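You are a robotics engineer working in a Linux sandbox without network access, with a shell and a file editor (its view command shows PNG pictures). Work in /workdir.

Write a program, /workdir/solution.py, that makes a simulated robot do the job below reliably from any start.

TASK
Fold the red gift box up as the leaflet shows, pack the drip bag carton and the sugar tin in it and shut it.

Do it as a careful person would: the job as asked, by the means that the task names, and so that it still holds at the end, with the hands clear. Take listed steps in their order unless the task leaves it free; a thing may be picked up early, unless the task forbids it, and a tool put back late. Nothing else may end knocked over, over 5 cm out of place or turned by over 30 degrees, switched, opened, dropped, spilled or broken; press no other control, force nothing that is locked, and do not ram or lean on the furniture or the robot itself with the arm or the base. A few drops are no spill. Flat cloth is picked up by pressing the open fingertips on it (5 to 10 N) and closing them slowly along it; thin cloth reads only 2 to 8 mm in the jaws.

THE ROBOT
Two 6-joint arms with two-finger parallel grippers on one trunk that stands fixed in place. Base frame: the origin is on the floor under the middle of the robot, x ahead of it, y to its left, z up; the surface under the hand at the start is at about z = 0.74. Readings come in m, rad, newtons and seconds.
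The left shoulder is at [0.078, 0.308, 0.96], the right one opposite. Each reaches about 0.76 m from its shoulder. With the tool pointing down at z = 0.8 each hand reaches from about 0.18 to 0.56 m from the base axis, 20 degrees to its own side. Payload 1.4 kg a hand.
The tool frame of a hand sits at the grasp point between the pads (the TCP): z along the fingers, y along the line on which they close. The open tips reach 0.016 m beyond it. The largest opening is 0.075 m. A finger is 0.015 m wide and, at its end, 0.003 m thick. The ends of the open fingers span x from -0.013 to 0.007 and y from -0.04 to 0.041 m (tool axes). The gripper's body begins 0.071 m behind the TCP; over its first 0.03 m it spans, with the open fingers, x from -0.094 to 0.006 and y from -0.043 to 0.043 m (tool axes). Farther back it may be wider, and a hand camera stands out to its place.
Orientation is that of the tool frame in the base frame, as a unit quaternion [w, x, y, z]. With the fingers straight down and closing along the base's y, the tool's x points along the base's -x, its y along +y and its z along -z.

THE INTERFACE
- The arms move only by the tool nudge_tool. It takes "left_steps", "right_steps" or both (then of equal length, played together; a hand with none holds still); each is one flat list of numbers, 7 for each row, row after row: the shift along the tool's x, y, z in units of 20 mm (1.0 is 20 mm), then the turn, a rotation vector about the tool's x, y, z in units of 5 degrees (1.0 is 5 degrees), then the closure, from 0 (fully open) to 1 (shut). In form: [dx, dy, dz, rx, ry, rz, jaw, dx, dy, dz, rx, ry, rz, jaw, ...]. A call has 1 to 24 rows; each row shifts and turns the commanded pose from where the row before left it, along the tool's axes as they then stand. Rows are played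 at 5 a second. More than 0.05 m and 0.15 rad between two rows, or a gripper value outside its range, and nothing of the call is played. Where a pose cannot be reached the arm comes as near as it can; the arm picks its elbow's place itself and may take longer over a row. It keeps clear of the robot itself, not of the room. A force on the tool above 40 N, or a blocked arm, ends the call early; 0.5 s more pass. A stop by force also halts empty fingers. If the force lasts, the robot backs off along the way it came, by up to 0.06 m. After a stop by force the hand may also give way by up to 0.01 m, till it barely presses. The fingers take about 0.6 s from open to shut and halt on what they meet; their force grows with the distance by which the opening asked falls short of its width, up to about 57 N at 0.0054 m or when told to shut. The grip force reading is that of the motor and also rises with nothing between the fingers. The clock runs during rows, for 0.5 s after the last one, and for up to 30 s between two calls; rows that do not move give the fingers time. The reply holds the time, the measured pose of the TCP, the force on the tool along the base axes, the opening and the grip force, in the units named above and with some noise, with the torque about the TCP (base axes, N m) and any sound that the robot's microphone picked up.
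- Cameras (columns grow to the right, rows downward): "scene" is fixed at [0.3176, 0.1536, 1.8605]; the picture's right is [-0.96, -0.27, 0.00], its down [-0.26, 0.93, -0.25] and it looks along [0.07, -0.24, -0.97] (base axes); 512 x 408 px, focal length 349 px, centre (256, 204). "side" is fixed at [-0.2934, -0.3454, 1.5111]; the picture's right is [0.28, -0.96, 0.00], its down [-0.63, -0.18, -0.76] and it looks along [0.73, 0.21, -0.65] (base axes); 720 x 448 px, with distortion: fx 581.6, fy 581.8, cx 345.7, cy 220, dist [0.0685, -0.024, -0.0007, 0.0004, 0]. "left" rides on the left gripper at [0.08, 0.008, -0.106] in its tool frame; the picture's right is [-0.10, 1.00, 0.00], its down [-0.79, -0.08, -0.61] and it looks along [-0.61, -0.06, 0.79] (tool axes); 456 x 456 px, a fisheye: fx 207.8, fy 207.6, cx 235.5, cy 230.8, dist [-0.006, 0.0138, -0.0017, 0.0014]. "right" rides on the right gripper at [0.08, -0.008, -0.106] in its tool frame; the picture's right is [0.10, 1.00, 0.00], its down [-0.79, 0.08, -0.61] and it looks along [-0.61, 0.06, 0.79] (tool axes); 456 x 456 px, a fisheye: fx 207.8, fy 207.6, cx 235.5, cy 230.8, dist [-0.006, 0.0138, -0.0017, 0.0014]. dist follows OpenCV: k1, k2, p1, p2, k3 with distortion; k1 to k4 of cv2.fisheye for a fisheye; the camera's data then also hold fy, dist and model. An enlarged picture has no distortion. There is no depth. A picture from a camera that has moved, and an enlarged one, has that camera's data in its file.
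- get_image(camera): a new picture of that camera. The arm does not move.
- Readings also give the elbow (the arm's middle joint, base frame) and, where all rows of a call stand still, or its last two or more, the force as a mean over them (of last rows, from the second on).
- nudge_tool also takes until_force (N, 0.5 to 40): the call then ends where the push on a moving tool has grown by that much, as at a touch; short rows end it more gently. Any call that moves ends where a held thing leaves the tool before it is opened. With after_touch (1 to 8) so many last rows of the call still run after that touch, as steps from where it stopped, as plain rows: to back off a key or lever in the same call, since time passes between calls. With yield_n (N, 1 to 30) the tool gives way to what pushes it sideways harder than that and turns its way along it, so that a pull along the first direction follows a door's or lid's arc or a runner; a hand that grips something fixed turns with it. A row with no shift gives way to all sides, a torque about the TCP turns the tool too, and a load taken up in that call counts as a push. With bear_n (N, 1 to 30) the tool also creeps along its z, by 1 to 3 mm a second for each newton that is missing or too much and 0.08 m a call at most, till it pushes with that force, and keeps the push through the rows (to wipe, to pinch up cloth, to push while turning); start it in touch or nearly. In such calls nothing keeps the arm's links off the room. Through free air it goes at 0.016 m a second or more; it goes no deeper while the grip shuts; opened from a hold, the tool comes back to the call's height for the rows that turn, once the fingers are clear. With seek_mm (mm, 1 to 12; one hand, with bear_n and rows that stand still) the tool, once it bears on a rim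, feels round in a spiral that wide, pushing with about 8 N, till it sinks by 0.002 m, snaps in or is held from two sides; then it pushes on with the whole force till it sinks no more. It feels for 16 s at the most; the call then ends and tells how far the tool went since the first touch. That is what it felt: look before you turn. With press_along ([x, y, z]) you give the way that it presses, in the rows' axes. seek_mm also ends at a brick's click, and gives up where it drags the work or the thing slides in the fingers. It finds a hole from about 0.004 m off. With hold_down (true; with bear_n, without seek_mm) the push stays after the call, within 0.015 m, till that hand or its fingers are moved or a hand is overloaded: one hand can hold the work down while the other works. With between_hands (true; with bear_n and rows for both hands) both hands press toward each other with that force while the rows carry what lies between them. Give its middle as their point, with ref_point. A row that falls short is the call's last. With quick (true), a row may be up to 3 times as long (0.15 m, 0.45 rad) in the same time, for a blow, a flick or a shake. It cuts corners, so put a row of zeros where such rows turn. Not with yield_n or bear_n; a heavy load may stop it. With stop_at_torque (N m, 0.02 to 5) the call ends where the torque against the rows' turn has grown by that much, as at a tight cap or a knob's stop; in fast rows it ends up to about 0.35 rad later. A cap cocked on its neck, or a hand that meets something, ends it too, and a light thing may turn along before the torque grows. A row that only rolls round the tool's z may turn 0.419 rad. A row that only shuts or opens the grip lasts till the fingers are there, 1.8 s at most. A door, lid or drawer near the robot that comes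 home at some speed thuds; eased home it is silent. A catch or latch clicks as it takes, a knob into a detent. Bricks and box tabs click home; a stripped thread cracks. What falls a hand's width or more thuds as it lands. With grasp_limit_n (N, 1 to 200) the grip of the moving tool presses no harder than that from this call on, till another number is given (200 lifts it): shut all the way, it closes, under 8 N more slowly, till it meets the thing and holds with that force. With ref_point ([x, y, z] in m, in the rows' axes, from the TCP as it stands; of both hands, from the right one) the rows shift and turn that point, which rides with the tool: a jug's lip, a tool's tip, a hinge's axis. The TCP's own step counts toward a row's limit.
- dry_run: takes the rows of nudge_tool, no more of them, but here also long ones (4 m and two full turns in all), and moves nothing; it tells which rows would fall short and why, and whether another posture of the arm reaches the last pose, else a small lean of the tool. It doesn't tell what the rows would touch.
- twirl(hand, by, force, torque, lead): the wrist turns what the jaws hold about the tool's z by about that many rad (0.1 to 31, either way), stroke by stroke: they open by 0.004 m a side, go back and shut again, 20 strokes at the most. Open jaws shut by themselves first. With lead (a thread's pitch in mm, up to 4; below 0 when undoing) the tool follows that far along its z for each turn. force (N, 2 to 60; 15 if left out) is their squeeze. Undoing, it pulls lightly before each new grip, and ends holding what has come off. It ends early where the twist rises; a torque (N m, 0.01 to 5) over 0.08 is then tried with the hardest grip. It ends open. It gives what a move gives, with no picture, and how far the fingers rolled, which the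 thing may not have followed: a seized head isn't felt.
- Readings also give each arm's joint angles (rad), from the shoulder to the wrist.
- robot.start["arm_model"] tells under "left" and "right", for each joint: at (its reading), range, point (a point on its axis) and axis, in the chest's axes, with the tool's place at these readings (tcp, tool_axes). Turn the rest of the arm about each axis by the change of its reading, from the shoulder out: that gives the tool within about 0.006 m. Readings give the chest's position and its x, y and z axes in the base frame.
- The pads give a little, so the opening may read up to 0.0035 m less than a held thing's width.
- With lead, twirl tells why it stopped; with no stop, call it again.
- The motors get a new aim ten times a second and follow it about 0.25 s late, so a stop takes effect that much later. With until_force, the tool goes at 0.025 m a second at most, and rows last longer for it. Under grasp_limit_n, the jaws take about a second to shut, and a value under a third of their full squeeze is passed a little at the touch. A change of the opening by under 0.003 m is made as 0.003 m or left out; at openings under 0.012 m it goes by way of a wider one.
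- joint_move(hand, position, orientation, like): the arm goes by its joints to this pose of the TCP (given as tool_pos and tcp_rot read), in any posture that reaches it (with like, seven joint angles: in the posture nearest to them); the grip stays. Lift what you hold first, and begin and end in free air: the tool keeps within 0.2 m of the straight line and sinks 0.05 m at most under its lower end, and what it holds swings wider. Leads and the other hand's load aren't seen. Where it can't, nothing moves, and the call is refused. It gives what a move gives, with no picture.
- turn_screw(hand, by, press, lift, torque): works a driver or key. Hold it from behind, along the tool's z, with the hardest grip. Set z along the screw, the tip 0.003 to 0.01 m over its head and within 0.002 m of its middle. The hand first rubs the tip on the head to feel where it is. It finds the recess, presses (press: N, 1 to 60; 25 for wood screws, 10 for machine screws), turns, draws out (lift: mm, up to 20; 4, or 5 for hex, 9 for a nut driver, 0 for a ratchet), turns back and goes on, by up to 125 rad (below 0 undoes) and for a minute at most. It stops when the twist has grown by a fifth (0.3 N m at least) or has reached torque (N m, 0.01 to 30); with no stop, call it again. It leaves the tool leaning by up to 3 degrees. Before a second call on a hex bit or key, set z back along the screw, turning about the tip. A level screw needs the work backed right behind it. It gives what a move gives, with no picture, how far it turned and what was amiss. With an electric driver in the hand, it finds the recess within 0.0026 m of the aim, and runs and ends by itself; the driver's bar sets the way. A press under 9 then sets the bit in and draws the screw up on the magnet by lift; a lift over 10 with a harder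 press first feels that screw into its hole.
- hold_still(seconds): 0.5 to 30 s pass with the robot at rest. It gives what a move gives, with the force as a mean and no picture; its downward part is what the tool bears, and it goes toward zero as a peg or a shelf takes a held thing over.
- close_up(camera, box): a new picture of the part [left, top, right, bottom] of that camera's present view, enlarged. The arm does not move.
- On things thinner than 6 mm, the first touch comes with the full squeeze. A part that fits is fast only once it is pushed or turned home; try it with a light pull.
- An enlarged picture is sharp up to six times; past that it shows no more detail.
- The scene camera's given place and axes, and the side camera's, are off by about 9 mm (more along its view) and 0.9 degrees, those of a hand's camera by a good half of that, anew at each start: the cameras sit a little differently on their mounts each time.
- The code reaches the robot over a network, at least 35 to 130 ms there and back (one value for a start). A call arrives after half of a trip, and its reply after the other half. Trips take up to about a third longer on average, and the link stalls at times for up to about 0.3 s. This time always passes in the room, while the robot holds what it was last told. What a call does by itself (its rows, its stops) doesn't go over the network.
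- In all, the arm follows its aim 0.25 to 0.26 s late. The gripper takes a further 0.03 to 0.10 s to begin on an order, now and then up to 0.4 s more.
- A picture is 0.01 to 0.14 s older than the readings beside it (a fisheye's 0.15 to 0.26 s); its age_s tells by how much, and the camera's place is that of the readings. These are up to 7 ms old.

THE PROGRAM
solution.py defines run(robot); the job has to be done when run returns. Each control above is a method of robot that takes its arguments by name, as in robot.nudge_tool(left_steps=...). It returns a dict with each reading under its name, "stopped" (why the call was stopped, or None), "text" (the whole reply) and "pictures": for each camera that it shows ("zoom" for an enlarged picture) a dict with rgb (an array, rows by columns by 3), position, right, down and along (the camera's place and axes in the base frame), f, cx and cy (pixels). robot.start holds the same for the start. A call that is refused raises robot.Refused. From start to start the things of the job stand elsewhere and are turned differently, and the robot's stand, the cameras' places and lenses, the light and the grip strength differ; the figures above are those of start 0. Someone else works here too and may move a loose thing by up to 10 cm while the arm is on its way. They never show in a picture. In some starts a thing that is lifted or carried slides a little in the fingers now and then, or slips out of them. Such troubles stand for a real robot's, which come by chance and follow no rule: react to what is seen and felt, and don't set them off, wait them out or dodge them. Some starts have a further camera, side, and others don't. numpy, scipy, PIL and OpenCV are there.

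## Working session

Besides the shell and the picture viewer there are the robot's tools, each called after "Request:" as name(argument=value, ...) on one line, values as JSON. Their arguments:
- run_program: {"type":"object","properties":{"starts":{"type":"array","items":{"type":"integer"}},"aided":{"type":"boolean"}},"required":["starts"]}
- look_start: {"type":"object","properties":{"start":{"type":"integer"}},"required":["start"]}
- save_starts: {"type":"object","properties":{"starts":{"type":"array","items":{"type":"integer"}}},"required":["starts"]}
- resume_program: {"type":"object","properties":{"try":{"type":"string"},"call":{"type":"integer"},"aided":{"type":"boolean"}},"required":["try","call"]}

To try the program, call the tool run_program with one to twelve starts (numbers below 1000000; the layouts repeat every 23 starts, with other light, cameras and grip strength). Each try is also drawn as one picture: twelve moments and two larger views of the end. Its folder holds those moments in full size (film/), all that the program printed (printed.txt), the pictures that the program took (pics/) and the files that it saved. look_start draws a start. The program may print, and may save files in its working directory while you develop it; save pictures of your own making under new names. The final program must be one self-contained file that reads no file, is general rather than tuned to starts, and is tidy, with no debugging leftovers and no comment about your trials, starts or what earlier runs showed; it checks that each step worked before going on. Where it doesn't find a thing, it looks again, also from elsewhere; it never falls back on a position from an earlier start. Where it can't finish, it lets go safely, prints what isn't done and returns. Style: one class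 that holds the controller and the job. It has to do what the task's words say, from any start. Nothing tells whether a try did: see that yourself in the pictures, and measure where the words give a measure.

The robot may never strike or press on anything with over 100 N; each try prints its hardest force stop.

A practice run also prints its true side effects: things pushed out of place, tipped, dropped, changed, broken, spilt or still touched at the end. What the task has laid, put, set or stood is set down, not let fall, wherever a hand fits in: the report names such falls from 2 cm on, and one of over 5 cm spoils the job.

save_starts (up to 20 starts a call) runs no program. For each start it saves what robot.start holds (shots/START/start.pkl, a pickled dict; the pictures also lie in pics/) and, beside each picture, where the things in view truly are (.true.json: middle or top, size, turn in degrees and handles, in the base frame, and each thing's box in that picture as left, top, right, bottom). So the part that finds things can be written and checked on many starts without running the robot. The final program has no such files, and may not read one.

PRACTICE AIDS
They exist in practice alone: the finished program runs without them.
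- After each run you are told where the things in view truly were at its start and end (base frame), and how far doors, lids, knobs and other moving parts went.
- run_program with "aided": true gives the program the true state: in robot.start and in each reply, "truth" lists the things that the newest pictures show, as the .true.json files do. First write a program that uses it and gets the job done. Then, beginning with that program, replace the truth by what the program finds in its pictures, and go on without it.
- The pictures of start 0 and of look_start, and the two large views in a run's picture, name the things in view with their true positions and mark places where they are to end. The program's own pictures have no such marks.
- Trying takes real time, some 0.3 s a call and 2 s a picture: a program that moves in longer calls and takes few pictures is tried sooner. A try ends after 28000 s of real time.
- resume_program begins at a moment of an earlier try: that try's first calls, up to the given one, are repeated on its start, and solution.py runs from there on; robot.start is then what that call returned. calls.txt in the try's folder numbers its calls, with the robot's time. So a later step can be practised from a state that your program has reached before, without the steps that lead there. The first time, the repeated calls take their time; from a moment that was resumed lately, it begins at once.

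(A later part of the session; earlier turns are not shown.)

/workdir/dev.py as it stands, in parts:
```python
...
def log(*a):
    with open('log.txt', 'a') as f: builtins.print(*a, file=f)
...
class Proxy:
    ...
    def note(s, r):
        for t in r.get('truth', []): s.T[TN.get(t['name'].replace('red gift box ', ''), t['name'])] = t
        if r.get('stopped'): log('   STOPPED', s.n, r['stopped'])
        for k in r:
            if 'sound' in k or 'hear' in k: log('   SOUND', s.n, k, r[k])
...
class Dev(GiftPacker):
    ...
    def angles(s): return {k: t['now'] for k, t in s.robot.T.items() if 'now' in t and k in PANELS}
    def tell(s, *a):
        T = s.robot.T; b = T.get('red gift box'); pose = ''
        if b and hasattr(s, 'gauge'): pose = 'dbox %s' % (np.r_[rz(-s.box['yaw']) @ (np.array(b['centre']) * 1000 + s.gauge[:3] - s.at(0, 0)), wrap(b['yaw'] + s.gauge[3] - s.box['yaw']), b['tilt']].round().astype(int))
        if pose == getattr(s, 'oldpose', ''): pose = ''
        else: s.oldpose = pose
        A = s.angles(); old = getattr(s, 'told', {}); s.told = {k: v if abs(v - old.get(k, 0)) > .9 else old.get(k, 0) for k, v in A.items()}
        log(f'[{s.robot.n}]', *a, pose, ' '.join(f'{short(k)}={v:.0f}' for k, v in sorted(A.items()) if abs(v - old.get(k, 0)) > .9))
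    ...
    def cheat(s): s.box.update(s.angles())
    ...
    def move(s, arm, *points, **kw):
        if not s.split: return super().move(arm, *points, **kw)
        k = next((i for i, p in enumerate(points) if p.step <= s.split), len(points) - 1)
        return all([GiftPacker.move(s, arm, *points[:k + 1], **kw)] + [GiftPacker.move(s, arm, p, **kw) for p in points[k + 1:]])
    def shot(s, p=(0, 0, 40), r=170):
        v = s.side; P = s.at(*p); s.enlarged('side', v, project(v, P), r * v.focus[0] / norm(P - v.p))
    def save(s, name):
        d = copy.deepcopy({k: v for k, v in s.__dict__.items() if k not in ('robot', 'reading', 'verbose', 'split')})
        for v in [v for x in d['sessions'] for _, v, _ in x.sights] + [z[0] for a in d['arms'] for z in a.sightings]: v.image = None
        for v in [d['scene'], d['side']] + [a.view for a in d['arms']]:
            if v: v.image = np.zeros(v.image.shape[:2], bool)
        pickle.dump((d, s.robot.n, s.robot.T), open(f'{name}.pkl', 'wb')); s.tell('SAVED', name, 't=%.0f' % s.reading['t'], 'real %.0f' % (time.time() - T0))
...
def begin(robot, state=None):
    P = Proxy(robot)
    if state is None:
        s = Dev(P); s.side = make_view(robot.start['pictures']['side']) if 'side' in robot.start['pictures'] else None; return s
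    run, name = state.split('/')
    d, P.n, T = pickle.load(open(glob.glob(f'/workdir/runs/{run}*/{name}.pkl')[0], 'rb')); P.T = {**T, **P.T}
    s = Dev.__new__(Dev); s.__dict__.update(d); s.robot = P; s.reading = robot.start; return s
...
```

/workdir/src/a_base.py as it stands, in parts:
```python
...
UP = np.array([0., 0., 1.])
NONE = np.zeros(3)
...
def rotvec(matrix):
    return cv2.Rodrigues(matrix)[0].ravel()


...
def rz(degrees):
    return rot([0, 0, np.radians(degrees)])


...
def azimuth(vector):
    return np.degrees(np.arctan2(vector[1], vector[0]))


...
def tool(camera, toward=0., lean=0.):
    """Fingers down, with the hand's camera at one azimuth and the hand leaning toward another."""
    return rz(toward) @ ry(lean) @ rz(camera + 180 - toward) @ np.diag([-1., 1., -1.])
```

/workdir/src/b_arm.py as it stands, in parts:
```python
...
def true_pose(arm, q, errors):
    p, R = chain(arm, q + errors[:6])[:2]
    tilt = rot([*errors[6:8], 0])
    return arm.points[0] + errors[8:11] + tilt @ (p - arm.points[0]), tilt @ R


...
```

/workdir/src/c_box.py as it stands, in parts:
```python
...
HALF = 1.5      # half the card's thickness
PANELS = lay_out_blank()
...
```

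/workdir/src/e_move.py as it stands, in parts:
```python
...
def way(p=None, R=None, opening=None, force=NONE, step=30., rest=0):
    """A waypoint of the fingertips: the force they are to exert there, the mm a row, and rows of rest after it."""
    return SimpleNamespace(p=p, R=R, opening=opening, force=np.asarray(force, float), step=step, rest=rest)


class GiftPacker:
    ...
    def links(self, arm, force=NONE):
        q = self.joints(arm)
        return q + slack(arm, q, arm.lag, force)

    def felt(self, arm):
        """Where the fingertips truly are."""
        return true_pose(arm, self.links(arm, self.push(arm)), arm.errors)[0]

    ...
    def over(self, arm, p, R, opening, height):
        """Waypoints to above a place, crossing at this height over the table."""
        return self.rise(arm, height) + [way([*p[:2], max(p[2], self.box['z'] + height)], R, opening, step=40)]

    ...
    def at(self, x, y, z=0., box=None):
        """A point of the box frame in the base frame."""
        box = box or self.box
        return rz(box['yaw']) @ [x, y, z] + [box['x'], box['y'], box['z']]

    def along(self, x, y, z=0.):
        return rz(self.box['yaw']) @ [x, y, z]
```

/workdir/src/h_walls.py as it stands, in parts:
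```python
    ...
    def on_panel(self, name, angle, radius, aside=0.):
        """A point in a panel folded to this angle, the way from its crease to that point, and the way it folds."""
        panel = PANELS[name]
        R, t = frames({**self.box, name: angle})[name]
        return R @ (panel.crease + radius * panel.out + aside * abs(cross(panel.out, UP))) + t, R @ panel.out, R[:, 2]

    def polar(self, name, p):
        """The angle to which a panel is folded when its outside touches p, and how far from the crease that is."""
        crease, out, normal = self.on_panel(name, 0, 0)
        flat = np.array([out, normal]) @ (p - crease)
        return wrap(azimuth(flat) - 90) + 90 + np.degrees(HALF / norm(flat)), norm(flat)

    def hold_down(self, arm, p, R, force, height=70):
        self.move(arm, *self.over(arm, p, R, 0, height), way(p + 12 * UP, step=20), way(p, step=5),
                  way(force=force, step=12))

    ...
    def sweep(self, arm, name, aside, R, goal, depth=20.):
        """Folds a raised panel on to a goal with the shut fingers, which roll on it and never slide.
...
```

```bash
cd /workdir && cat src/f_look.py src/g_drag.py src/h_walls.py dev.py
```

```text
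    # ------------------------------------------------------------ looking

    def enlarged(self, camera, view, pixel, half):
        height, width = view.image.shape[:2]
        half = min(half, height / 2 - 1)
        u, v = np.clip(pixel, half, [width - half, height - half])
        frame = [int(u - half), int(v - half), int(u + half), int(v + half)]
        return make_view(self.robot.close_up(camera=camera, box=frame)['pictures']['zoom'])

    def scene_view(self, p=None, radius=0):
        """A picture from above: all of it, or enlarged around a point."""
        if p is None:
            view = make_view(self.robot.get_image(camera='scene')['pictures']['scene'])
        else:
            half = radius * self.scene.focus[0] / ((p - self.scene.p) @ self.scene.R[:, 2])
            view = self.enlarged('scene', self.scene, project(self.scene, p), half)
        view.p, view.R = view.p + self.scene_errors[:3], rot(self.scene_errors[3:]) @ view.R
        view.spread = camera_spread(.5, .02)
        return view

    def hand_view(self, arm):
        self.reading = self.robot.hold_still(seconds=.5)
        view = make_view(self.robot.get_image(camera=arm.name)['pictures'][arm.name])
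        view.links = self.links(arm, arm.force)
        view.p, view.R = camera_pose(arm, view.links, arm.errors)
        view.spread = camera_spread(.8, .2)
        return view

    def find_blank(self):
        for _ in range(3):
            score, x, y, yaw = search_blank(self.scene_view(), self.box['z'])
            if score > .5:
                self.box.update(x=x, y=y, yaw=yaw)
                view = self.scene_view(self.at(0, 70), 250)
                self.box = fit_box(self.box, dict(x=20, y=20, yaw=10), [view])[0]
                return view
            self.park(*self.arms)
        raise Trouble('the flat box was not found')

    def calibrate(self, stations):
        """Learns how the arms and cameras are off, by looking at the flat blank from several stations."""
        for _ in range(3):
            view = self.find_blank()
            view.spread = camera_spread(15, 1.5)
            session = SimpleNamespace(box=dict(self.box), sights=[], shift=np.zeros(3))
            session.sights.append((None, view, fit_box(self.box, {}, [view], (5, 3, 2))[1]))
            self.sessions.append(session)
            middle = np.clip(self.at(0, 60), [390, -50, 0], [440, 50, 1000])
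            for arm in self.arms:
                for x, y, z, camera, toward, lean in stations:
                    R = tool(camera * arm.sign, toward * arm.sign, lean)
                    self.move(arm, way(middle + [x, y * arm.sign, z], R, WIDE, step=40))
                    self.sight_blank(arm, session)
                self.park(arm)
            before = dict(self.box)
            self.find_blank()
            if norm(self.at(0, 200) - self.at(0, 200, box=before)) + norm(self.at(0, 0) - self.at(0, 0, box=before)) < 6:
                return
            self.sessions.pop()
        raise Trouble('the flat box does not lie still')

    def sight_blank(self, arm, session):
        view = self.hand_view(arm)
        if len(arm.sightings) < 3:
            zoom = self.enlarged(arm.name, arm.view, through_lens(arm.view, -arm.camera[0] @ arm.camera[1]),
                                 .45 * arm.view.focus[0])
            ends = find_finger_ends(zoom, arm.camera, self.gap(arm))
            if ends is not None:
                arm.sightings.append((zoom, self.gap(arm), ends))
        turn = rz(session.box['yaw'] - self.box['yaw'])
        view.p, view.R = self.at(0, 0, box=session.box) + turn @ (view.p - self.at(0, 0)), turn @ view.R
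        view.spread = camera_spread(15, 4)
        doubt = fit_box(session.box, {}, [view], (35, 28, 20, 14, 9, 5, 3, 2))[1]
        if view.support > 70:
            session.sights.append((arm, view, doubt + np.diag(camera_spread(.4, .1) ** 2)))
            self.adjust()

    def adjust(self):
        """Finds the errors of both arms and of the scene camera, and the table's height, that explain all sights."""
        size = len(ERROR_SPREAD)
        spread = np.r_[ERROR_SPREAD, ERROR_SPREAD, camera_spread(12, .9), 15, [50] * 3 * len(self.sessions)]
        whiten = {id(view): np.linalg.inv(np.linalg.cholesky(doubt))
                  for session in self.sessions for _, view, doubt in session.sights}

        def unpack(scaled):
            left, right, scene, height, shifts = np.split(scaled * spread, [size, 2 * size, 2 * size + 6, 2 * size + 7])
            return {'left': left, 'right': right}, scene, 741.5 + height[0], shifts.reshape(-1, 3)

        def misfit(scaled):
            errors, scene, z, shifts = unpack(scaled)
            groups = []
            for session, (x, y, yaw) in zip(self.sessions, shifts):
                origin, back = self.at(0, 0, box=session.box), rz(-yaw)
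                for arm, view, _ in session.sights:
                    p, R = (camera_pose(arm, view.links, errors[arm.name]) if arm else
                            (self.scene.p + scene[:3], rot(scene[3:]) @ self.scene.R))
                    p = origin + back @ (p - [origin[0] + x, origin[1] + y, z])
                    groups.append(whiten[id(view)] @ np.r_[p - view.p, rotvec(back @ R @ view.R.T)])
            for arm in self.arms:
                p, R = arm.camera[0] + errors[arm.name][14:], rot(errors[arm.name][11:14]) @ arm.camera[1]
                groups += [(through_lens(zoom, (finger_ends(gap) - p) @ R) - ends).ravel()
                           for zoom, gap, ends in arm.sightings]
            return np.concatenate([group / (1 + group @ group / 16) ** .3 for group in groups] + [scaled])

        guess = np.r_[self.left.errors, self.right.errors, self.scene_errors, self.box['z'] - 741.5,
                      np.concatenate([session.shift for session in self.sessions])]
        errors, self.scene_errors, z, shifts = unpack(least_squares(misfit, guess / spread, ftol=1e-3, max_nfev=25).x)
        self.left.errors, self.right.errors = errors['left'], errors['right']
        for session, shift in zip(self.sessions, shifts):
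            session.shift = shift
        self.box.update({key: session.box[key] + change for key, change in zip(('x', 'y', 'yaw'), shift)}, z=z)

    # ------------------------------------------------------------ bringing the blank within reach

    def on_the_way(self, goal, share):
        """The blank's pose that far along toward a goal, turning about the middle of its outline."""
        yaw = self.box['yaw'] + share * wrap(goal['yaw'] - self.box['yaw'])
        x, y, _ = (1 - share) * self.at(0, 60) + share * self.at(0, 60, box=goal) - rz(yaw) @ [0, 60, 0]
        return dict(self.box, x=x, y=y, yaw=yaw)

    def drag_turn(self, arm, p):
        toward = azimuth(arm.points[0] - p)
        return tool(toward + 30 * arm.sign, toward - 25 * arm.sign, 27)

    def choose_spots(self, poses):
        """Two spots of the blank that the hands can follow farthest through these poses, and how far."""
        spots = np.array([(x, y) for x in (-190, -130, -65, 0, 65, 130, 190) for y in (-25, 25)]
                         + [(x, y) for x in (-55, 0, 55) for y in (-80, 85, 140, 190, 240)], float)
        tracks = np.array([[self.at(*spot, box=pose) for pose in poses] for spot in spots])
        room = [np.minimum(560 - norm((tracks - arm.points[0])[..., :2]), tracks[..., 0] - 300) for arm in self.arms]
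        apart = tracks[:, None] - tracks[None]
        margin = np.minimum(np.minimum(room[0][:, None], room[1][None]),
                            np.minimum(apart[..., 1] - 110, (norm(apart) - 260) / 2))
        score = np.clip(np.minimum.accumulate(margin, -1), -1, 60)
        score = (100 * (score >= 0) + score / len(poses)).sum(-1)
        i, j = np.unravel_index(score.argmax(), score.shape)
        return spots[[i, j]], (np.minimum.accumulate(margin[i, j]) >= 0).sum()

    def drag_blank(self, goal):
        """Slides the flat blank to a pose under the fingertips of both hands."""
        for _ in range(7):
            if norm(self.at(0, 0) - self.at(0, 0, box=goal)) < 15 and abs(wrap(goal['yaw'] - self.box['yaw'])) < 6:
                return
            poses = [self.on_the_way(goal, share) for share in np.linspace(0, 1, 17)]
            spots, count = self.choose_spots(poses)
            tracks = np.array([[self.at(*spot, HALF, pose) for pose in poses[:max(count, 2)]] for spot in spots])
            for arm, track in zip(self.arms, tracks):
                R = self.drag_turn(arm, track[0])
                self.move(arm, *self.over(arm, track[0], R, 0, 90), way(track[0] + 15 * UP))
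            pairs = [[way(track[0], step=6) for track in tracks], [way(force=-8 * UP, step=6)] * 2]
            for i in range(1, tracks.shape[1]):
                pairs.append([way(track[i], self.drag_turn(arm, track[i]), force=3 * unit(track[i] - track[i - 1]) - 8 * UP,
                                  step=20) for arm, track in zip(self.arms, tracks)])
            self.move_both(*pairs)
            self.move_both([way(self.felt(arm), force=-4 * UP, step=6) for arm in self.arms])
            self.move_both([way(arm.p + 40 * UP, step=10) for arm in self.arms])
            self.park(*self.arms)
            self.find_blank()
        raise Trouble('the flat box could not be slid within reach')

    # ------------------------------------------------------------ folding a panel

    def on_panel(self, name, angle, radius, aside=0.):
        """A point in a panel folded to this angle, the way from its crease to that point, and the way it folds."""
        panel = PANELS[name]
        R, t = frames({**self.box, name: angle})[name]
        return R @ (panel.crease + radius * panel.out + aside * abs(cross(panel.out, UP))) + t, R @ panel.out, R[:, 2]

    def polar(self, name, p):
        """The angle to which a panel is folded when its outside touches p, and how far from the crease that is."""
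        crease, out, normal = self.on_panel(name, 0, 0)
        flat = np.array([out, normal]) @ (p - crease)
        return wrap(azimuth(flat) - 90) + 90 + np.degrees(HALF / norm(flat)), norm(flat)

    def hold_down(self, arm, p, R, force, height=70):
        self.move(arm, *self.over(arm, p, R, 0, height), way(p + 12 * UP, step=20), way(p, step=5),
                  way(force=force, step=12))

    def lift_edge(self, arm, name, aside, camera, push=12, angle=33):
        """Raises a flat panel, by pressing one finger's pad against its cut edge and rolling up with it."""
        length = PANELS[name].length
        out = self.on_panel(name, 0, length)[1]

        def finger(R):
            return R[:, 1] * np.sign(R[:, 1] @ out) * 25

        def at_edge(a, off=NONE, push=0., lift=0., step=3.):
            edge, radial, normal = self.on_panel(name, a, length, aside)
            R = tool(camera, azimuth(out), 9 - .8 * max(0, a - 6))
            return way(edge - HALF * normal - finger(R) + off, R, 50, lift * normal - push * radial, step)

        landing = at_edge(0, 7 * out, step=5)
        self.move(arm, *self.over(arm, landing.p, landing.R, 50, 50), at_edge(0, 7 * out + 12 * UP, step=20), landing,
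                  at_edge(0, 7 * out, 0, -3, 5), at_edge(0, NONE, 2, -2.5), at_edge(0, NONE, push, -3, 5),
                  at_edge(0, NONE, push, -1))
        reached, lift = 0, 0
        for _ in range(9):
            self.move(arm, at_edge(reached + 9, NONE, push, np.clip(lift + (reached < 12), 0, push / 2)))
            now, radius = self.polar(name, self.felt(arm) + finger(arm.R))
            if radius < length - 10:
                break
            reached, lift = now, self.push(arm) @ self.on_panel(name, now, 0)[2]
            if reached > angle:
                break
        self.move(arm, at_edge(reached, NONE, 2, lift, 8), at_edge(reached, 25 * out + 10 * UP, step=10))
        return reached

    def sweep(self, arm, name, aside, R, goal, depth=20.):
        """Folds a raised panel on to a goal with the shut fingers, which roll on it and never slide.

        Its edge first lies on their flank, so far from their tips; once it is steeper than they are, the tips push it.
        """
        length, start = PANELS[name].length, self.box[name]
        edge = self.on_panel(name, start, length, aside)[0]
        out = self.on_panel(name, 0, length)[1]
        inward, down = -R[:, 1] * np.sign(R[:, 1] @ out), R[:, 2]
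        parallel = 90 - np.degrees(np.arcsin(-down @ out)) + 9
        depth = min(depth, (edge[2] - self.box['z'] - 3) / -down[2])
        flank, end = inward * (2.5 + .16 * depth) - depth * down, inward * 2

        def contact(a):
            return flank if a < parallel else end

        def against(a, force, off=NONE, step=5):
            p, radial, normal = self.on_panel(name, a, length if a < parallel else length - depth, aside)
            grip = np.clip((parallel - a - 15) / 40, 0, 1)
            return way(p - HALF * normal - contact(a) + off, R, 0, force * (normal - grip * radial), step)

        self.move(arm, against(start, 0, 20 * out + 20 * UP, 15), against(start, 0, 12 * out, 8), against(start, 1.5))
        reached, force = start, 1.5
        for _ in range(16):
            self.move(arm, against(min(reached + 20, goal + 2), np.clip(force + (reached < start + 15), 1, 12)))
            reached = self.polar(name, self.felt(arm) + end)[0]
            reached = max(reached, self.polar(name, self.felt(arm) + flank)[0])
            force = self.push(arm) @ self.on_panel(name, reached, 0)[2]
            if reached > goal - 2:
                break
        back = np.linspace(reached, max(reached - 70, start), 5)[1:]
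        self.move(arm, *[against(a, force * share, step=8) for a, share in zip(back, (.4, 0, 0, 0))],
                  against(back[-1], 0, 15 * out + 5 * UP, 15))
        return reached


# ================================================================ DEV ONLY
import pickle, sys, time, builtins, traceback, glob, copy
sys.path.insert(0, '/workdir')
np.set_printoptions(suppress=True, linewidth=220, precision=1)
def log(*a):
    with open('log.txt', 'a') as f: builtins.print(*a, file=f)
TN = {'front wall': 'front', 'back wall': 'back', 'lid': 'lid', 'tuck flap': 'tuck'}
for _s in ('left', 'right'):
    for _a, _b in (('front ear', 'front ear'), ('back ear', 'back ear'), ('outer wall', 'outer'), ('wall top', 'top'), ('inner wall', 'inner'), ('lid wing', 'wing')): TN[f'{_s} {_a}'] = f'{_s} {_b}'
def short(n): return ''.join(w[0] for w in n.split()).upper() if ' ' in n else n
class Proxy:
    def __init__(s, robot): s._r = robot; s.n = 0; s.start = robot.start; s.Refused = robot.Refused; s.T = {}; s.heard = []; s.note(robot.start)
    def note(s, r):
        for t in r.get('truth', []): s.T[TN.get(t['name'].replace('red gift box ', ''), t['name'])] = t
        if r.get('stopped'): log('   STOPPED', s.n, r['stopped'])
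        for k in r:
            if 'sound' in k or 'hear' in k: log('   SOUND', s.n, k, r[k])
    def __getattr__(s, k):
        def f(**kw):
            s.n += 1; r = getattr(s._r, k)(**kw); s.note(r); return r
        return f
class Dev(GiftPacker):
    verbose = False
    def angles(s): return {k: t['now'] for k, t in s.robot.T.items() if 'now' in t and k in PANELS}
    def tell(s, *a):
        T = s.robot.T; b = T.get('red gift box'); pose = ''
        if b and hasattr(s, 'gauge'): pose = 'dbox %s' % (np.r_[rz(-s.box['yaw']) @ (np.array(b['centre']) * 1000 + s.gauge[:3] - s.at(0, 0)), wrap(b['yaw'] + s.gauge[3] - s.box['yaw']), b['tilt']].round().astype(int))
        if pose == getattr(s, 'oldpose', ''): pose = ''
        else: s.oldpose = pose
        A = s.angles(); old = getattr(s, 'told', {}); s.told = {k: v if abs(v - old.get(k, 0)) > .9 else old.get(k, 0) for k, v in A.items()}
        log(f'[{s.robot.n}]', *a, pose, ' '.join(f'{short(k)}={v:.0f}' for k, v in sorted(A.items()) if abs(v - old.get(k, 0)) > .9))
    def set_gauge(s):
        b = s.robot.T.get('red gift box')
        if b: s.gauge = np.r_[s.at(0, 0) - np.array(b['centre']) * 1000, wrap(s.box['yaw'] - b['yaw'])]; log('gauge', s.gauge)
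    def cheat(s): s.box.update(s.angles())
    def loc(s, p): return rz(-s.box['yaw']) @ (p - s.at(0, 0))
    def order(s, arm):
        r = super().order(arm); m = solve(arm, arm.p, arm.R, arm.q)[1]
        if m > 3 and m > getattr(s, 'miss', (0,))[0]: s.miss = (m, arm.name, arm.p.round(), arm.q.round(2).tolist())
        return r
    def play(s, plans, grip):
        ok = super().play(plans, grip)
        if hasattr(s, 'miss'): log('   IK MISS', s.robot.n, s.miss); del s.miss
        for l in s.reading['text'].split('\n'):
            if 'short' in l: log('   SHORT', s.robot.n, l[:200])
        if s.verbose: s.tell(*[f'{a.name[0]} {s.loc(a.p).round().astype(int)} e{(s.loc(s.felt(a)) - s.loc(a.p)).round().astype(int)} F{(rz(-s.box["yaw"]) @ s.push(a)).round().astype(int)} o{s.gap(a):.0f}' for a, _ in plans])
        return ok
    split = False
    def move(s, arm, *points, **kw):
        if not s.split: return super().move(arm, *points, **kw)
        k = next((i for i, p in enumerate(points) if p.step <= s.split), len(points) - 1)
        return all([GiftPacker.move(s, arm, *points[:k + 1], **kw)] + [GiftPacker.move(s, arm, p, **kw) for p in points[k + 1:]])
    def shot(s, p=(0, 0, 40), r=170):
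        v = s.side; P = s.at(*p); s.enlarged('side', v, project(v, P), r * v.focus[0] / norm(P - v.p))
    def save(s, name):
        d = copy.deepcopy({k: v for k, v in s.__dict__.items() if k not in ('robot', 'reading', 'verbose', 'split')})
        for v in [v for x in d['sessions'] for _, v, _ in x.sights] + [z[0] for a in d['arms'] for z in a.sightings]: v.image = None
        for v in [d['scene'], d['side']] + [a.view for a in d['arms']]:
            if v: v.image = np.zeros(v.image.shape[:2], bool)
        pickle.dump((d, s.robot.n, s.robot.T), open(f'{name}.pkl', 'wb')); s.tell('SAVED', name, 't=%.0f' % s.reading['t'], 'real %.0f' % (time.time() - T0))
T0 = time.time()
def begin(robot, state=None):
    P = Proxy(robot)
    if state is None:
        s = Dev(P); s.side = make_view(robot.start['pictures']['side']) if 'side' in robot.start['pictures'] else None; return s
    run, name = state.split('/')
    d, P.n, T = pickle.load(open(glob.glob(f'/workdir/runs/{run}*/{name}.pkl')[0], 'rb')); P.T = {**T, **P.T}
    s = Dev.__new__(Dev); s.__dict__.update(d); s.robot = P; s.reading = robot.start; return s
def run(robot):
    try: main(robot)
    except Exception: log(traceback.format_exc()[-900:])
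```

View /workdir/start0/pics/000_side.png

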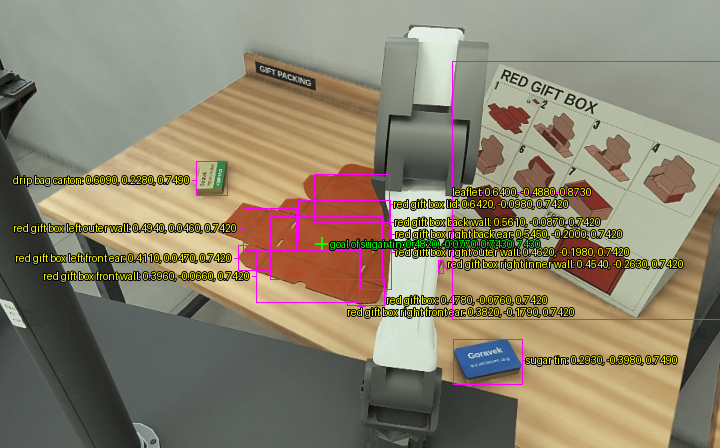

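```bash
cd /workdir && ls runs | tail -12 && ./L 025 | tail -50 && cat mont.py && sed -n '/^def main/,$p' solution.py
```

```text
016_start16
017_start1
017_start11
017_start21
018_start1
019_start1
020_start1
021_start1
022_start1
023_start1
024_start1
025_start1
[116] l [-35 15 2] e[-4 -1 0] F[1 -4 -22] o0 dbox [0 0 0 0 0] 
[118] r [-35 -88 2] e[-2 2 -1] F[0 12 0] o51 
[119] r [-35 -87 11] e[-2 2 -2] F[0 11 1] o51 front=7
[120] r [-35 -86 15] e[-2 2 -4] F[0 12 2] o51 front=13
[121] r [-35 -84 19] e[-2 2 -3] F[0 12 1] o51 front=19
[122] r [-35 -81 23] e[16 83 7] F[0 1 1] o50 front=7
[123] r [-35 -110 28] e[0 0 -1] F[0 0 1] o50 
20.12538244473531
[124] r [-35 -113 0] e[0 1 0] F[0 1 1] o0 
[125] r [-35 -107 19] e[0 0 -1] F[0 2 3] o0 front=25
[126] r [-35 -96 35] e[0 -3 -4] F[0 3 4] o0 front=41
[127] r [-35 -83 45] e[0 3 1] F[0 3 3] o0 front=63
[128] r [-35 -74 49] e[0 2 1] F[0 3 2] o0 front=73
[129] r [-35 -128 5] e[-4 -1 -2] F[0 0 0] o0 front=34
74.07533567000863
[130] r [-35 -98 12] e[0 2 1] F[0 1 1] o0 front=36
[131] r [-35 -84 26] e[0 3 1] F[0 1 2] o0 front=56
[132] r [-35 -66 36] e[-1 -3 -2] F[0 2 1] o0 front=70
[133] r [-35 -56 38] e[-1 -10 -4] F[0 4 0] o0 front=75
[134] r [-35 -53 38] e[0 -3 -4] F[0 4 1] o0 front=89
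[135] r [-35 -42 35] e[0 -3 -3] F[0 4 0] o0 front=107
[136] r [-35 -34 31] e[0 -4 -3] F[0 3 -1] o0 front=121
[137] r [-35 -99 32] e[-3 -1 0] F[0 0 0] o0 front=60
124.67733907050027
[138] SAVED front t=287 real 60 
import sys,glob
from PIL import Image
# mont.py run cols width [pattern] [from] [to]
run=sys.argv[1]; cols=int(sys.argv[2]); w=int(sys.argv[3]); pat=sys.argv[4] if len(sys.argv)>4 else 'pics/*zoom.png'
d=sorted(glob.glob('runs/*'))[-1] if run=='-' else glob.glob(f'runs/{run}*')[0]
fs=sorted(glob.glob(f'{d}/{pat}'))
if len(sys.argv)>5: fs=eval('fs['+sys.argv[5]+']') if ':' in sys.argv[5] else [fs[int(i)] for i in sys.argv[5].split(',')]
ims=[Image.open(f).convert('RGB') for f in fs]; ims=[i.resize((w,int(i.height*w/i.width)),Image.LANCZOS) for i in ims]
h=max(i.height for i in ims)
W=Image.new('RGB',(w*cols,h*((len(ims)+cols-1)//cols)))
from PIL import ImageDraw
for i,im in enumerate(ims):
    ImageDraw.Draw(im).text((3,3),fs[i].split('/')[-1],fill=(0,255,0)); W.paste(im,((i%cols)*w,(i//cols)*h))
W.save('m0.png'); print(d,len(fs))
def main(robot):
    s=begin(robot,'018/side'); s.verbose=True
    L,F=s.left,s.right; y=s.box['yaw']
    s.hold_down(L,s.at(-35,15,HALF+1),tool(y+180,y+90,50),s.along(0,-5,-22))
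    log(s.lift_edge(F,'front',-35,y+180)); s.cheat()
    R=tool(y+180,y-90,30)
    for g in(70,125): log(s.sweep(F,'front',-35,R,g)); s.cheat()
    s.shot(); s.save('front')
```

```bash
cd /workdir && ./mk - <<'E'
def main(robot):
    s=begin(robot,'025/front'); s.verbose=True
    L,F=s.left,s.right; y=s.box['yaw']
    R=tool(y+180,y-90,25)
    log(s.sweep(F,'front',-35,R,150)); s.cheat(); s.verbose=False
    log(s.sweep(F,'front',-35,R,178)); s.cheat(); s.tell('rest'); s.shot()
    s.robot.hold_still(seconds=30); s.tell('30 s later')
    s.save('front')
E
```

```text
(no output)
```

Request:
resume_program(try="025_start1", call=138, aided=true)

```text
start 1: the program ran to its end; ended at 360 s after 38 calls; force stops 0; side effects: gift box is still touched; picture: runs/026_start1/film.png
truly, at the start (base frame, m): red gift box middle [0.446, -0.007, 0.747], turned -59.0 degrees; drip bag carton middle [0.507, 0.315, 0.754], turned -146.0 degrees; red gift box inside top [0.45, -0.005, 0.748], turned -59.0 degrees; sugar tin middle [0.461, -0.354, 0.754], turned -160.0 degrees; red gift box left inner wall middle [0.348, 0.154, 0.747], turned to 0.0 degrees (shut 90.0, open 0.0); red gift box left wall top middle [0.365, 0.127, 0.747], turned to 0.0 degrees (shut 90.0, open 0.0)
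truly, at the end (base frame, m): red gift box middle [0.432, -0.045, 0.747], turned -5.0 degrees; drip bag carton middle [0.507, 0.315, 0.754], turned -146.0 degrees; red gift box inside top [0.433, -0.041, 0.748], turned -5.0 degrees; sugar tin middle [0.461, -0.354, 0.754], turned -160.0 degrees; red gift box front wall middle [0.428, -0.096, 0.776], turned to 95.4 degrees (shut 90.0, open 0.0); red gift box back wall middle [0.439, 0.039, 0.747], turned to 0.0 degrees (shut 90.0, open 0.0); red gift box left front ear middle [0.32, -0.103, 0.776], turned to -42.2 degrees (shut 90.0, open 0.0); red gift box left outer wall middle [0.31, -0.035, 0.747], turned to 0.0 degrees (shut 90.0, open 0.0); red gift box left back ear middle [0.326, 0.046, 0.747], turned to 0.1 degrees (shut 90.0, open 0.0); red gift box left wall top middle [0.277, -0.033, 0.747], turned to -0.0 degrees (shut 90.0, open 0.0); red gift box lid middle [0.446, 0.12, 0.747], turned to -0.0 degrees (shut 90.0, open 0.0); red gift box right front ear middle [0.534, -0.12, 0.776], turned to -42.2 degrees (shut 90.0, open 0.0); red gift box left inner wall middle [0.245, -0.03, 0.747], turned to 0.0 degrees (shut 90.0, open 0.0); red gift box left lid wing middle [0.342, 0.129, 0.747], turned to 0.0 degrees (shut 90.0, open 0.0); red gift box right back ear middle [0.552, 0.028, 0.747], turned to 0.1 degrees (shut 90.0, open 0.0); red gift box right outer wall middle [0.555, -0.055, 0.747], turned to -0.0 degrees (shut 90.0, open 0.0)
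truly, parts that move: red gift box left inner wall turns from 90 (shut) to 0 (open) degrees: 0 at the start, 0 to 0 on the way, 0 at the end; red gift box left wall top turns from 90 (shut) to 0 (open) degrees: 0 at the start, 0 to 0 on the way, -0 at the end; red gift box tuck flap turns from 90 (shut) to 0 (open) degrees: 0 at the start, 0 to 0 on the way, 0 at the end; red gift box left lid wing turns from 90 (shut) to 0 (open) degrees: 0 at the start, 0 to 0 on the way, 0 at the end; red gift box left front ear turns from 90 (shut) to 0 (open) degrees: 0 at the start, -75.7 to 0 on the way, -42.2 at the end; red gift box front wall turns from 90 (shut) to 0 (open) degrees: -0 at the start, -0 to 160.2 on the way, 95.4 at the end; red gift box lid turns from 90 (shut) to 0 (open) degrees: 0 at the start, 0 to 0 on the way, -0 at the end; red gift box left back ear turns from 90 (shut) to 0 (open) degrees: 0.1 at the start, 0.1 to 0.1 on the way, 0.1 at the end
```

```bash
cd /workdir && ./L
```

```text
[139] r [-35 -81 30] e[1 5 2] F[0 0 2] o0 front=65
[140] r [-35 -64 37] e[1 4 1] F[0 1 2] o0 front=85
[141] r [-35 -46 37] e[1 -4 -1] F[0 2 0] o0 front=99
[142] r [-35 -37 33] e[1 -4 0] F[0 3 -1] o0 front=113
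[143] r [-35 -29 27] e[1 -3 -1] F[0 3 -1] o0 front=129
[144] r [-35 -22 19] e[1 -6 5] F[0 4 -5] o0 front=137 LFE=-3 RFE=-3
[145] r [-35 -22 19] e[1 -5 4] F[0 5 -8] o0 front=140 LFE=-9 RFE=-9
[146] r [-35 -22 19] e[1 -4 2] F[0 6 -10] o0 front=142 LFE=-14 RFE=-14
[147] r [-35 -22 19] e[1 -4 1] F[0 7 -12] o0 front=143 LFE=-18 RFE=-18
[148] r [-35 -22 19] e[1 -4 1] F[0 7 -12] o0 
[149] r [-35 -22 19] e[1 -4 1] F[0 7 -12] o0 
[150] r [-35 -22 19] e[1 -4 1] F[0 7 -12] o0 
[151] r [-35 -22 19] e[1 -4 1] F[0 7 -12] o0 LFE=-19 RFE=-19
[152] r [-35 -22 19] e[1 -4 1] F[0 7 -12] o0 
[153] r [-35 -22 19] e[1 -4 1] F[0 7 -12] o0 
[154] r [-35 -22 19] e[0 -3 1] F[0 7 -11] o0 
[155] r [-35 -22 19] e[0 -3 1] F[0 7 -11] o0 LFE=-20 RFE=-20
[156] r [-35 -80 42] e[-4 -1 -1] F[0 0 0] o0 front=85 LFE=-8 RFE=-8
147.9991875659344
163.4719410107024
[174] rest front=95 LFE=-42 RFE=-42
[176] 30 s later 
[176] SAVED front t=329 real 178 
```

```bash
cd /workdir
python - <<'E'
import re
s=open('src/h_walls.py').read()
s=s.replace("def sweep(self, arm, name, aside, R, goal, depth=20.):","def sweep(self, arm, name, aside, R, goal, depth=20., dwell=0):")
s=s.replace("        back = np.linspace(reached, max(reached - 70","        if dwell:\n            self.robot.hold_still(seconds=dwell)\n        back = np.linspace(reached, max(reached - 70")
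open('src/h_walls.py','w').write(s)
E
./mk - <<'E'
def main(robot):
    s=begin(robot,'025/front')
    L,F=s.left,s.right; y=s.box['yaw']
    R=tool(y+180,y-90,25)
    mx=[0]; note=s.robot.note
    def n2(r): note(r); mx[0]=max(mx[0],s.angles()['front'])
    s.robot.note=n2
    for g,d in((110,0),(110,30),(110,30),(125,0),(125,30),(135,0),(135,30)):
        mx[0]=0; s.sweep(F,'front',-35,R,g,dwell=d); s.cheat(); log(g,d,mx[0],s.box['front'])
E
```

```text
(no output)
```

Request:
resume_program(try="025_start1", call=138, aided=true)

```text
start 1: the program ran to its end; ended at 475 s after 44 calls; force stops 0; side effects: gift box is still touched; picture: runs/027_start1/film.png
truly, at the start (base frame, m): red gift box middle [0.446, -0.007, 0.747], turned -59.0 degrees; drip bag carton middle [0.507, 0.315, 0.754], turned -146.0 degrees; red gift box inside top [0.45, -0.005, 0.748], turned -59.0 degrees; sugar tin middle [0.461, -0.354, 0.754], turned -160.0 degrees; red gift box left inner wall middle [0.348, 0.154, 0.747], turned to 0.0 degrees (shut 90.0, open 0.0); red gift box left wall top middle [0.365, 0.127, 0.747], turned to 0.0 degrees (shut 90.0, open 0.0)
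truly, at the end (base frame, m): red gift box middle [0.432, -0.045, 0.747], turned -5.0 degrees; drip bag carton middle [0.507, 0.315, 0.754], turned -146.0 degrees; red gift box inside top [0.433, -0.041, 0.748], turned -5.0 degrees; sugar tin middle [0.461, -0.354, 0.754], turned -160.0 degrees; red gift box front wall middle [0.428, -0.105, 0.775], turned to 78.5 degrees (shut 90.0, open 0.0); red gift box back wall middle [0.439, 0.038, 0.747], turned to 0.0 degrees (shut 90.0, open 0.0); red gift box left front ear middle [0.314, -0.095, 0.774], turned to 0.0 degrees (shut 90.0, open 0.0); red gift box left outer wall middle [0.31, -0.035, 0.747], turned to 0.0 degrees (shut 90.0, open 0.0); red gift box left back ear middle [0.326, 0.046, 0.747], turned to 0.1 degrees (shut 90.0, open 0.0); red gift box left wall top middle [0.277, -0.033, 0.747], turned to -0.0 degrees (shut 90.0, open 0.0); red gift box lid middle [0.446, 0.12, 0.747], turned to -0.0 degrees (shut 90.0, open 0.0); red gift box left inner wall middle [0.245, -0.03, 0.747], turned to -0.0 degrees (shut 90.0, open 0.0); red gift box left lid wing middle [0.342, 0.129, 0.747], turned to 0.0 degrees (shut 90.0, open 0.0); red gift box right front ear middle [0.541, -0.113, 0.774], turned to 0.0 degrees (shut 90.0, open 0.0); red gift box right back ear middle [0.552, 0.028, 0.747], turned to 0.1 degrees (shut 90.0, open 0.0); red gift box right outer wall middle [0.555, -0.055, 0.747], turned to 0.0 degrees (shut 90.0, open 0.0)
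truly, parts that move: red gift box left inner wall turns from 90 (shut) to 0 (open) degrees: 0 at the start, 0 to 0 on the way, -0 at the end; red gift box left wall top turns from 90 (shut) to 0 (open) degrees: 0 at the start, 0 to 0 on the way, -0 at the end; red gift box front wall turns from 90 (shut) to 0 (open) degrees: 60.3 at the start, 60.3 to 133.8 on the way, 78.5 at the end; red gift box back wall turns from 90 (shut) to 0 (open) degrees: 0 at the start, 0 to 0 on the way, 0 at the end; red gift box left front ear turns from 90 (shut) to 0 (open) degrees: 0 at the start, 0 to 0 on the way, 0 at the end; red gift box left outer wall turns from 90 (shut) to 0 (open) degrees: 0 at the start, 0 to 0 on the way, 0 at the end; red gift box left back ear turns from 90 (shut) to 0 (open) degrees: 0.1 at the start, 0.1 to 0.1 on the way, 0.1 at the end; red gift box lid turns from 90 (shut) to 0 (open) degrees: -0 at the start, -0 to -0 on the way, -0 at the end
```

```bash
cd /workdir && ./L
```

```text
110 0 105.8 60.3
110 30 108.1 60.3
110 30 108.9 60.3
125 0 122.9 65.0
125 30 122.2 71.9
135 0 133.8 74.9
135 30 132.8 78.5
```

```bash
cd /workdir
./mk - <<'E'
def main(robot):
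    s=begin(robot,'018/side')
    L,F=s.left,s.right; y=s.box['yaw']; arm=F; name='front'; aside=-35
    s.hold_down(L,s.at(-35,15,HALF+1),tool(y+180,y+90,50),s.along(0,-5,-22))
    length = PANELS[name].length; out = s.on_panel(name, 0, length)[1]
    def finger(R): return R[:, 1] * np.sign(R[:, 1] @ out) * 25
    for lean,push in ((15,12),(5,12),(-4,12),(25,12),(15,7),(5,7),(15,17)):
        def at_edge(a, off=NONE, push=0., lift=0., step=3.):
            edge, radial, normal = s.on_panel(name, a, length, aside)
            R = tool(y+180, azimuth(out), lean - a)
            return way(edge - HALF * normal - finger(R) + off, R, 50, lift * normal - push * radial, step)
        landing = at_edge(0, 7 * out, step=5)
        s.move(arm, *s.over(arm, landing.p, landing.R, 50, 30), at_edge(0, 7 * out + 12 * UP, step=20), landing,
                  at_edge(0, 7 * out, 0, -3, 5), at_edge(0, NONE, 2, -2.5), at_edge(0, NONE, push, -3, 5),
                  at_edge(0, NONE, push, -1), at_edge(11, NONE, push, 3))
        A=[s.angles()[name]]
        for t in (1,2,4,8,16):
            s.reading=s.robot.hold_still(seconds=t); A.append(s.angles()[name])
            if A[-1]<2: break
        log(lean,push,A,'felt',np.array(s.polar(name, s.felt(arm) + finger(arm.R))),rz(-y)@s.push(arm))
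        s.move(arm, at_edge(5, NONE, 2, 0, 8), at_edge(5, 25 * out + 10 * UP, step=10)); s.tell()
E
```

```text
(no output)
```

Request:
resume_program(try="018_start1", call=113, aided=true)

```text
start 1: the program ran to its end; ended at 521 s after 55 calls; force stops 0; side effects: gift box is still touched; picture: runs/028_start1/film.png
truly, at the start (base frame, m): red gift box middle [0.446, -0.007, 0.747], turned -59.0 degrees; drip bag carton middle [0.507, 0.315, 0.754], turned -146.0 degrees; red gift box inside top [0.45, -0.005, 0.748], turned -59.0 degrees; sugar tin middle [0.461, -0.354, 0.754], turned -160.0 degrees; red gift box left inner wall middle [0.348, 0.154, 0.747], turned to 0.0 degrees (shut 90.0, open 0.0); red gift box left wall top middle [0.365, 0.127, 0.747], turned to 0.0 degrees (shut 90.0, open 0.0)
truly, at the end (base frame, m): red gift box middle [0.435, -0.035, 0.747], turned -5.0 degrees; drip bag carton middle [0.507, 0.315, 0.754], turned -146.0 degrees; red gift box inside top [0.435, -0.031, 0.748], turned -5.0 degrees; sugar tin middle [0.461, -0.354, 0.754], turned -160.0 degrees; red gift box front wall middle [0.428, -0.118, 0.747], turned to 0.3 degrees (shut 90.0, open 0.0); red gift box back wall middle [0.442, 0.048, 0.747], turned to 0.0 degrees (shut 90.0, open 0.0); red gift box left outer wall middle [0.312, -0.025, 0.747], turned to 0.1 degrees (shut 90.0, open 0.0); red gift box left front ear middle [0.314, -0.108, 0.747], turned to 0.0 degrees (shut 90.0, open 0.0); red gift box left back ear middle [0.328, 0.056, 0.747], turned to 0.1 degrees (shut 90.0, open 0.0); red gift box left wall top middle [0.279, -0.022, 0.747], turned to -0.0 degrees (shut 90.0, open 0.0); red gift box lid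 middle [0.448, 0.129, 0.747], turned to -0.0 degrees (shut 90.0, open 0.0); red gift box left inner wall middle [0.247, -0.02, 0.747], turned to -0.0 degrees (shut 90.0, open 0.0); red gift box left lid wing middle [0.345, 0.139, 0.747], turned to 0.0 degrees (shut 90.0, open 0.0); red gift box right front ear middle [0.541, -0.127, 0.747], turned to 0.0 degrees (shut 90.0, open 0.0); red gift box right outer wall middle [0.557, -0.046, 0.747], turned to 0.2 degrees (shut 90.0, open 0.0); red gift box right back ear middle [0.555, 0.037, 0.747], turned to 0.2 degrees (shut 90.0, open 0.0)
truly, parts that move: red gift box left inner wall turns from 90 (shut) to 0 (open) degrees: 0 at the start, 0 to 0 on the way, -0 at the end; red gift box left wall top turns from 90 (shut) to 0 (open) degrees: 0 at the start, 0 to 0 on the way, -0 at the end; red gift box tuck flap turns from 90 (shut) to 0 (open) degrees: 0 at the start, 0 to 0 on the way, 0 at the end; red gift box left lid wing turns from 90 (shut) to 0 (open) degrees: 0 at the start, 0 to 0 on the way, 0 at the end; red gift box left front ear turns from 90 (shut) to 0 (open) degrees: 0 at the start, 0 to 0 on the way, 0 at the end; red gift box front wall turns from 90 (shut) to 0 (open) degrees: -0 at the start, -0 to 10.6 on the way, 0.3 at the end; red gift box lid turns from 90 (shut) to 0 (open) degrees: 0 at the start, 0 to 0 on the way, -0 at the end; red gift box left back ear turns from 90 (shut) to 0 (open) degrees: 0.1 at the start, 0.1 to 0.1 on the way, 0.1 at the end
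```

```bash
cd /workdir && ./L
```

```text
15 12 [9.9, 9.9, 9.9, 9.9, 9.9, 9.9] felt [10.7 56.] [0.1 11.7 1.3]
[124] dbox [0 1 0 0 0] 
5 12 [9.9, 9.9, 9.9, 9.9, 9.8, 9.8] felt [9.7 55.8] [0.2 11.6 1.5]
[132] front=1
-4 12 [0.0, 0.0] felt [146. 30.9] [0.1 0.5 -0.4]
[136] front=-0
25 12 [10.3, 10.3, 10.3, 10.3, 10.3, 10.3] felt [11.4 55.2] [-0. 11.6 1.5]
[144] dbox [1 1 0 0 0] 
15 7 [9.3, 9.3, 9.3, 9.3, 9.3, 9.3] felt [9.6 56.4] [-0.2 6.9 2.9]
[152] 
5 7 [10.6, 10.6, 10.6, 10.6, 10.5, 10.5] felt [10.4 56.3] [-0. 7.2 2.1]
[160] front=1
15 17 [10.6, 10.6, 10.6, 10.6, 10.6, 10.6] felt [12.3 46.4] [-0.4 15.1 2.3]
[168] dbox [2 10 0 0 0] front=0
```

```bash
cd /workdir && ./mk - <<'E'
def main(robot):
    s=begin(robot,'018/side')
    L,F=s.left,s.right; y=s.box['yaw']; arm=F; name='front'; aside=-35
    s.hold_down(L,s.at(-35,15,HALF+1),tool(y+180,y+90,50),s.along(0,-5,-22))
    length = PANELS[name].length; out = s.on_panel(name, 0, length)[1]
    def finger(R): return R[:, 1] * np.sign(R[:, 1] @ out) * 25
    for lean,push in ((12,11),):
        def at_edge(a, off=NONE, push=0., lift=0., step=3.):
            edge, radial, normal = s.on_panel(name, a, length, aside)
            R = tool(y+180, azimuth(out), lean - a)
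            return way(edge - HALF * normal - finger(R) + off, R, 50, lift * normal - push * radial, step)
        landing = at_edge(0, 7 * out, step=5)
        s.move(arm, *s.over(arm, landing.p, landing.R, 50, 30), at_edge(0, 7 * out + 12 * UP, step=20), landing,
                  at_edge(0, 7 * out, 0, -3, 5), at_edge(0, NONE, 2, -2.5), at_edge(0, NONE, push, -3, 5),
                  at_edge(0, NONE, push, -1), at_edge(10, NONE, push, 3))
        for a in range(12,46,3):
            s.move(arm,at_edge(a,NONE,push,min(4.2,.3*a)))
            _,ra,n=s.on_panel(name,s.angles()[name],0); P=s.push(arm)
            Rt=true_pose(arm,s.links(arm,P),arm.errors)[1]
            log(a,s.angles()[name],'felt',np.array(s.polar(name, s.felt(arm) + finger(Rt))),np.array([P@ra,P@n]),np.degrees(rz(-y)@rotvec(Rt@arm.R.T)),s.robot.T['red gift box']['tilt'])
            if P@ra>-4: break
E
```

```text
(no output)
```

Request:
resume_program(try="018_start1", call=113, aided=true)

```text
start 1: the program ran to its end; ended at 262 s after 10 calls; force stops 0; side effects: gift box is still touched; picture: runs/029_start1/film.png
truly, at the start (base frame, m): red gift box middle [0.446, -0.007, 0.747], turned -59.0 degrees; drip bag carton middle [0.507, 0.315, 0.754], turned -146.0 degrees; red gift box inside top [0.45, -0.005, 0.748], turned -59.0 degrees; sugar tin middle [0.461, -0.354, 0.754], turned -160.0 degrees; red gift box left inner wall middle [0.348, 0.154, 0.747], turned to 0.0 degrees (shut 90.0, open 0.0); red gift box left wall top middle [0.365, 0.127, 0.747], turned to 0.0 degrees (shut 90.0, open 0.0)
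truly, at the end (base frame, m): red gift box middle [0.432, -0.045, 0.747], turned -5.0 degrees; drip bag carton middle [0.507, 0.315, 0.754], turned -146.0 degrees; red gift box inside top [0.433, -0.041, 0.748], turned -5.0 degrees; sugar tin middle [0.461, -0.354, 0.754], turned -160.0 degrees; red gift box back wall middle [0.439, 0.039, 0.747], turned to 0.0 degrees (shut 90.0, open 0.0); red gift box front wall middle [0.426, -0.127, 0.748], turned to 2.9 degrees (shut 90.0, open 0.0); red gift box left outer wall middle [0.31, -0.035, 0.747], turned to 0.0 degrees (shut 90.0, open 0.0); red gift box left back ear middle [0.326, 0.046, 0.747], turned to 0.1 degrees (shut 90.0, open 0.0); red gift box left wall top middle [0.277, -0.032, 0.747], turned to -0.0 degrees (shut 90.0, open 0.0); red gift box left front ear middle [0.312, -0.117, 0.748], turned to 0.0 degrees (shut 90.0, open 0.0); red gift box lid middle [0.446, 0.12, 0.747], turned to 0.0 degrees (shut 90.0, open 0.0); red gift box right outer wall middle [0.555, -0.054, 0.747], turned to 0.0 degrees (shut 90.0, open 0.0); red gift box left inner wall middle [0.245, -0.029, 0.747], turned to 0.0 degrees (shut 90.0, open 0.0); red gift box left lid wing middle [0.342, 0.129, 0.747], turned to 0.0 degrees (shut 90.0, open 0.0); red gift box right front ear middle [0.539, -0.135, 0.748], turned to 0.0 degrees (shut 90.0, open 0.0); red gift box right back ear middle [0.552, 0.028, 0.747], turned to 0.1 degrees (shut 90.0, open 0.0)
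truly, parts that move: red gift box left inner wall turns from 90 (shut) to 0 (open) degrees: 0 at the start, 0 to 0 on the way, 0 at the end; red gift box left wall top turns from 90 (shut) to 0 (open) degrees: 0 at the start, 0 to 0 on the way, -0 at the end; red gift box tuck flap turns from 90 (shut) to 0 (open) degrees: 0 at the start, 0 to 0 on the way, 0 at the end; red gift box left lid wing turns from 90 (shut) to 0 (open) degrees: 0 at the start, 0 to 0 on the way, 0 at the end; red gift box left front ear turns from 90 (shut) to 0 (open) degrees: 0 at the start, 0 to 0 on the way, 0 at the end; red gift box front wall turns from 90 (shut) to 0 (open) degrees: -0 at the start, -0 to 18.6 on the way, 2.9 at the end; red gift box lid turns from 90 (shut) to 0 (open) degrees: 0 at the start, 0 to 0 on the way, 0 at the end; red gift box left back ear turns from 90 (shut) to 0 (open) degrees: 0.1 at the start, 0.1 to 0.1 on the way, 0.1 at the end
```

```bash
cd /workdir && ./L
```

```text
12 11.6 felt [11.4 56.2] [-10.5 4.1] [0.3 0.4 0.3] 0
15 14.1 felt [14.3 56.1] [-10.1 4.6] [0.8 0. -0.1] 0
18 16.0 felt [16.4 55.7] [-10.2 4.6] [0.7 0.4 0.1] 0
21 18.6 felt [19.2 56.2] [-10.3 4.7] [0.5 0.1 -0.2] 0
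24 2.9 felt [137.9 31.3] [-1.1 0.5] [14.4 -4.4 0.6] 0
```

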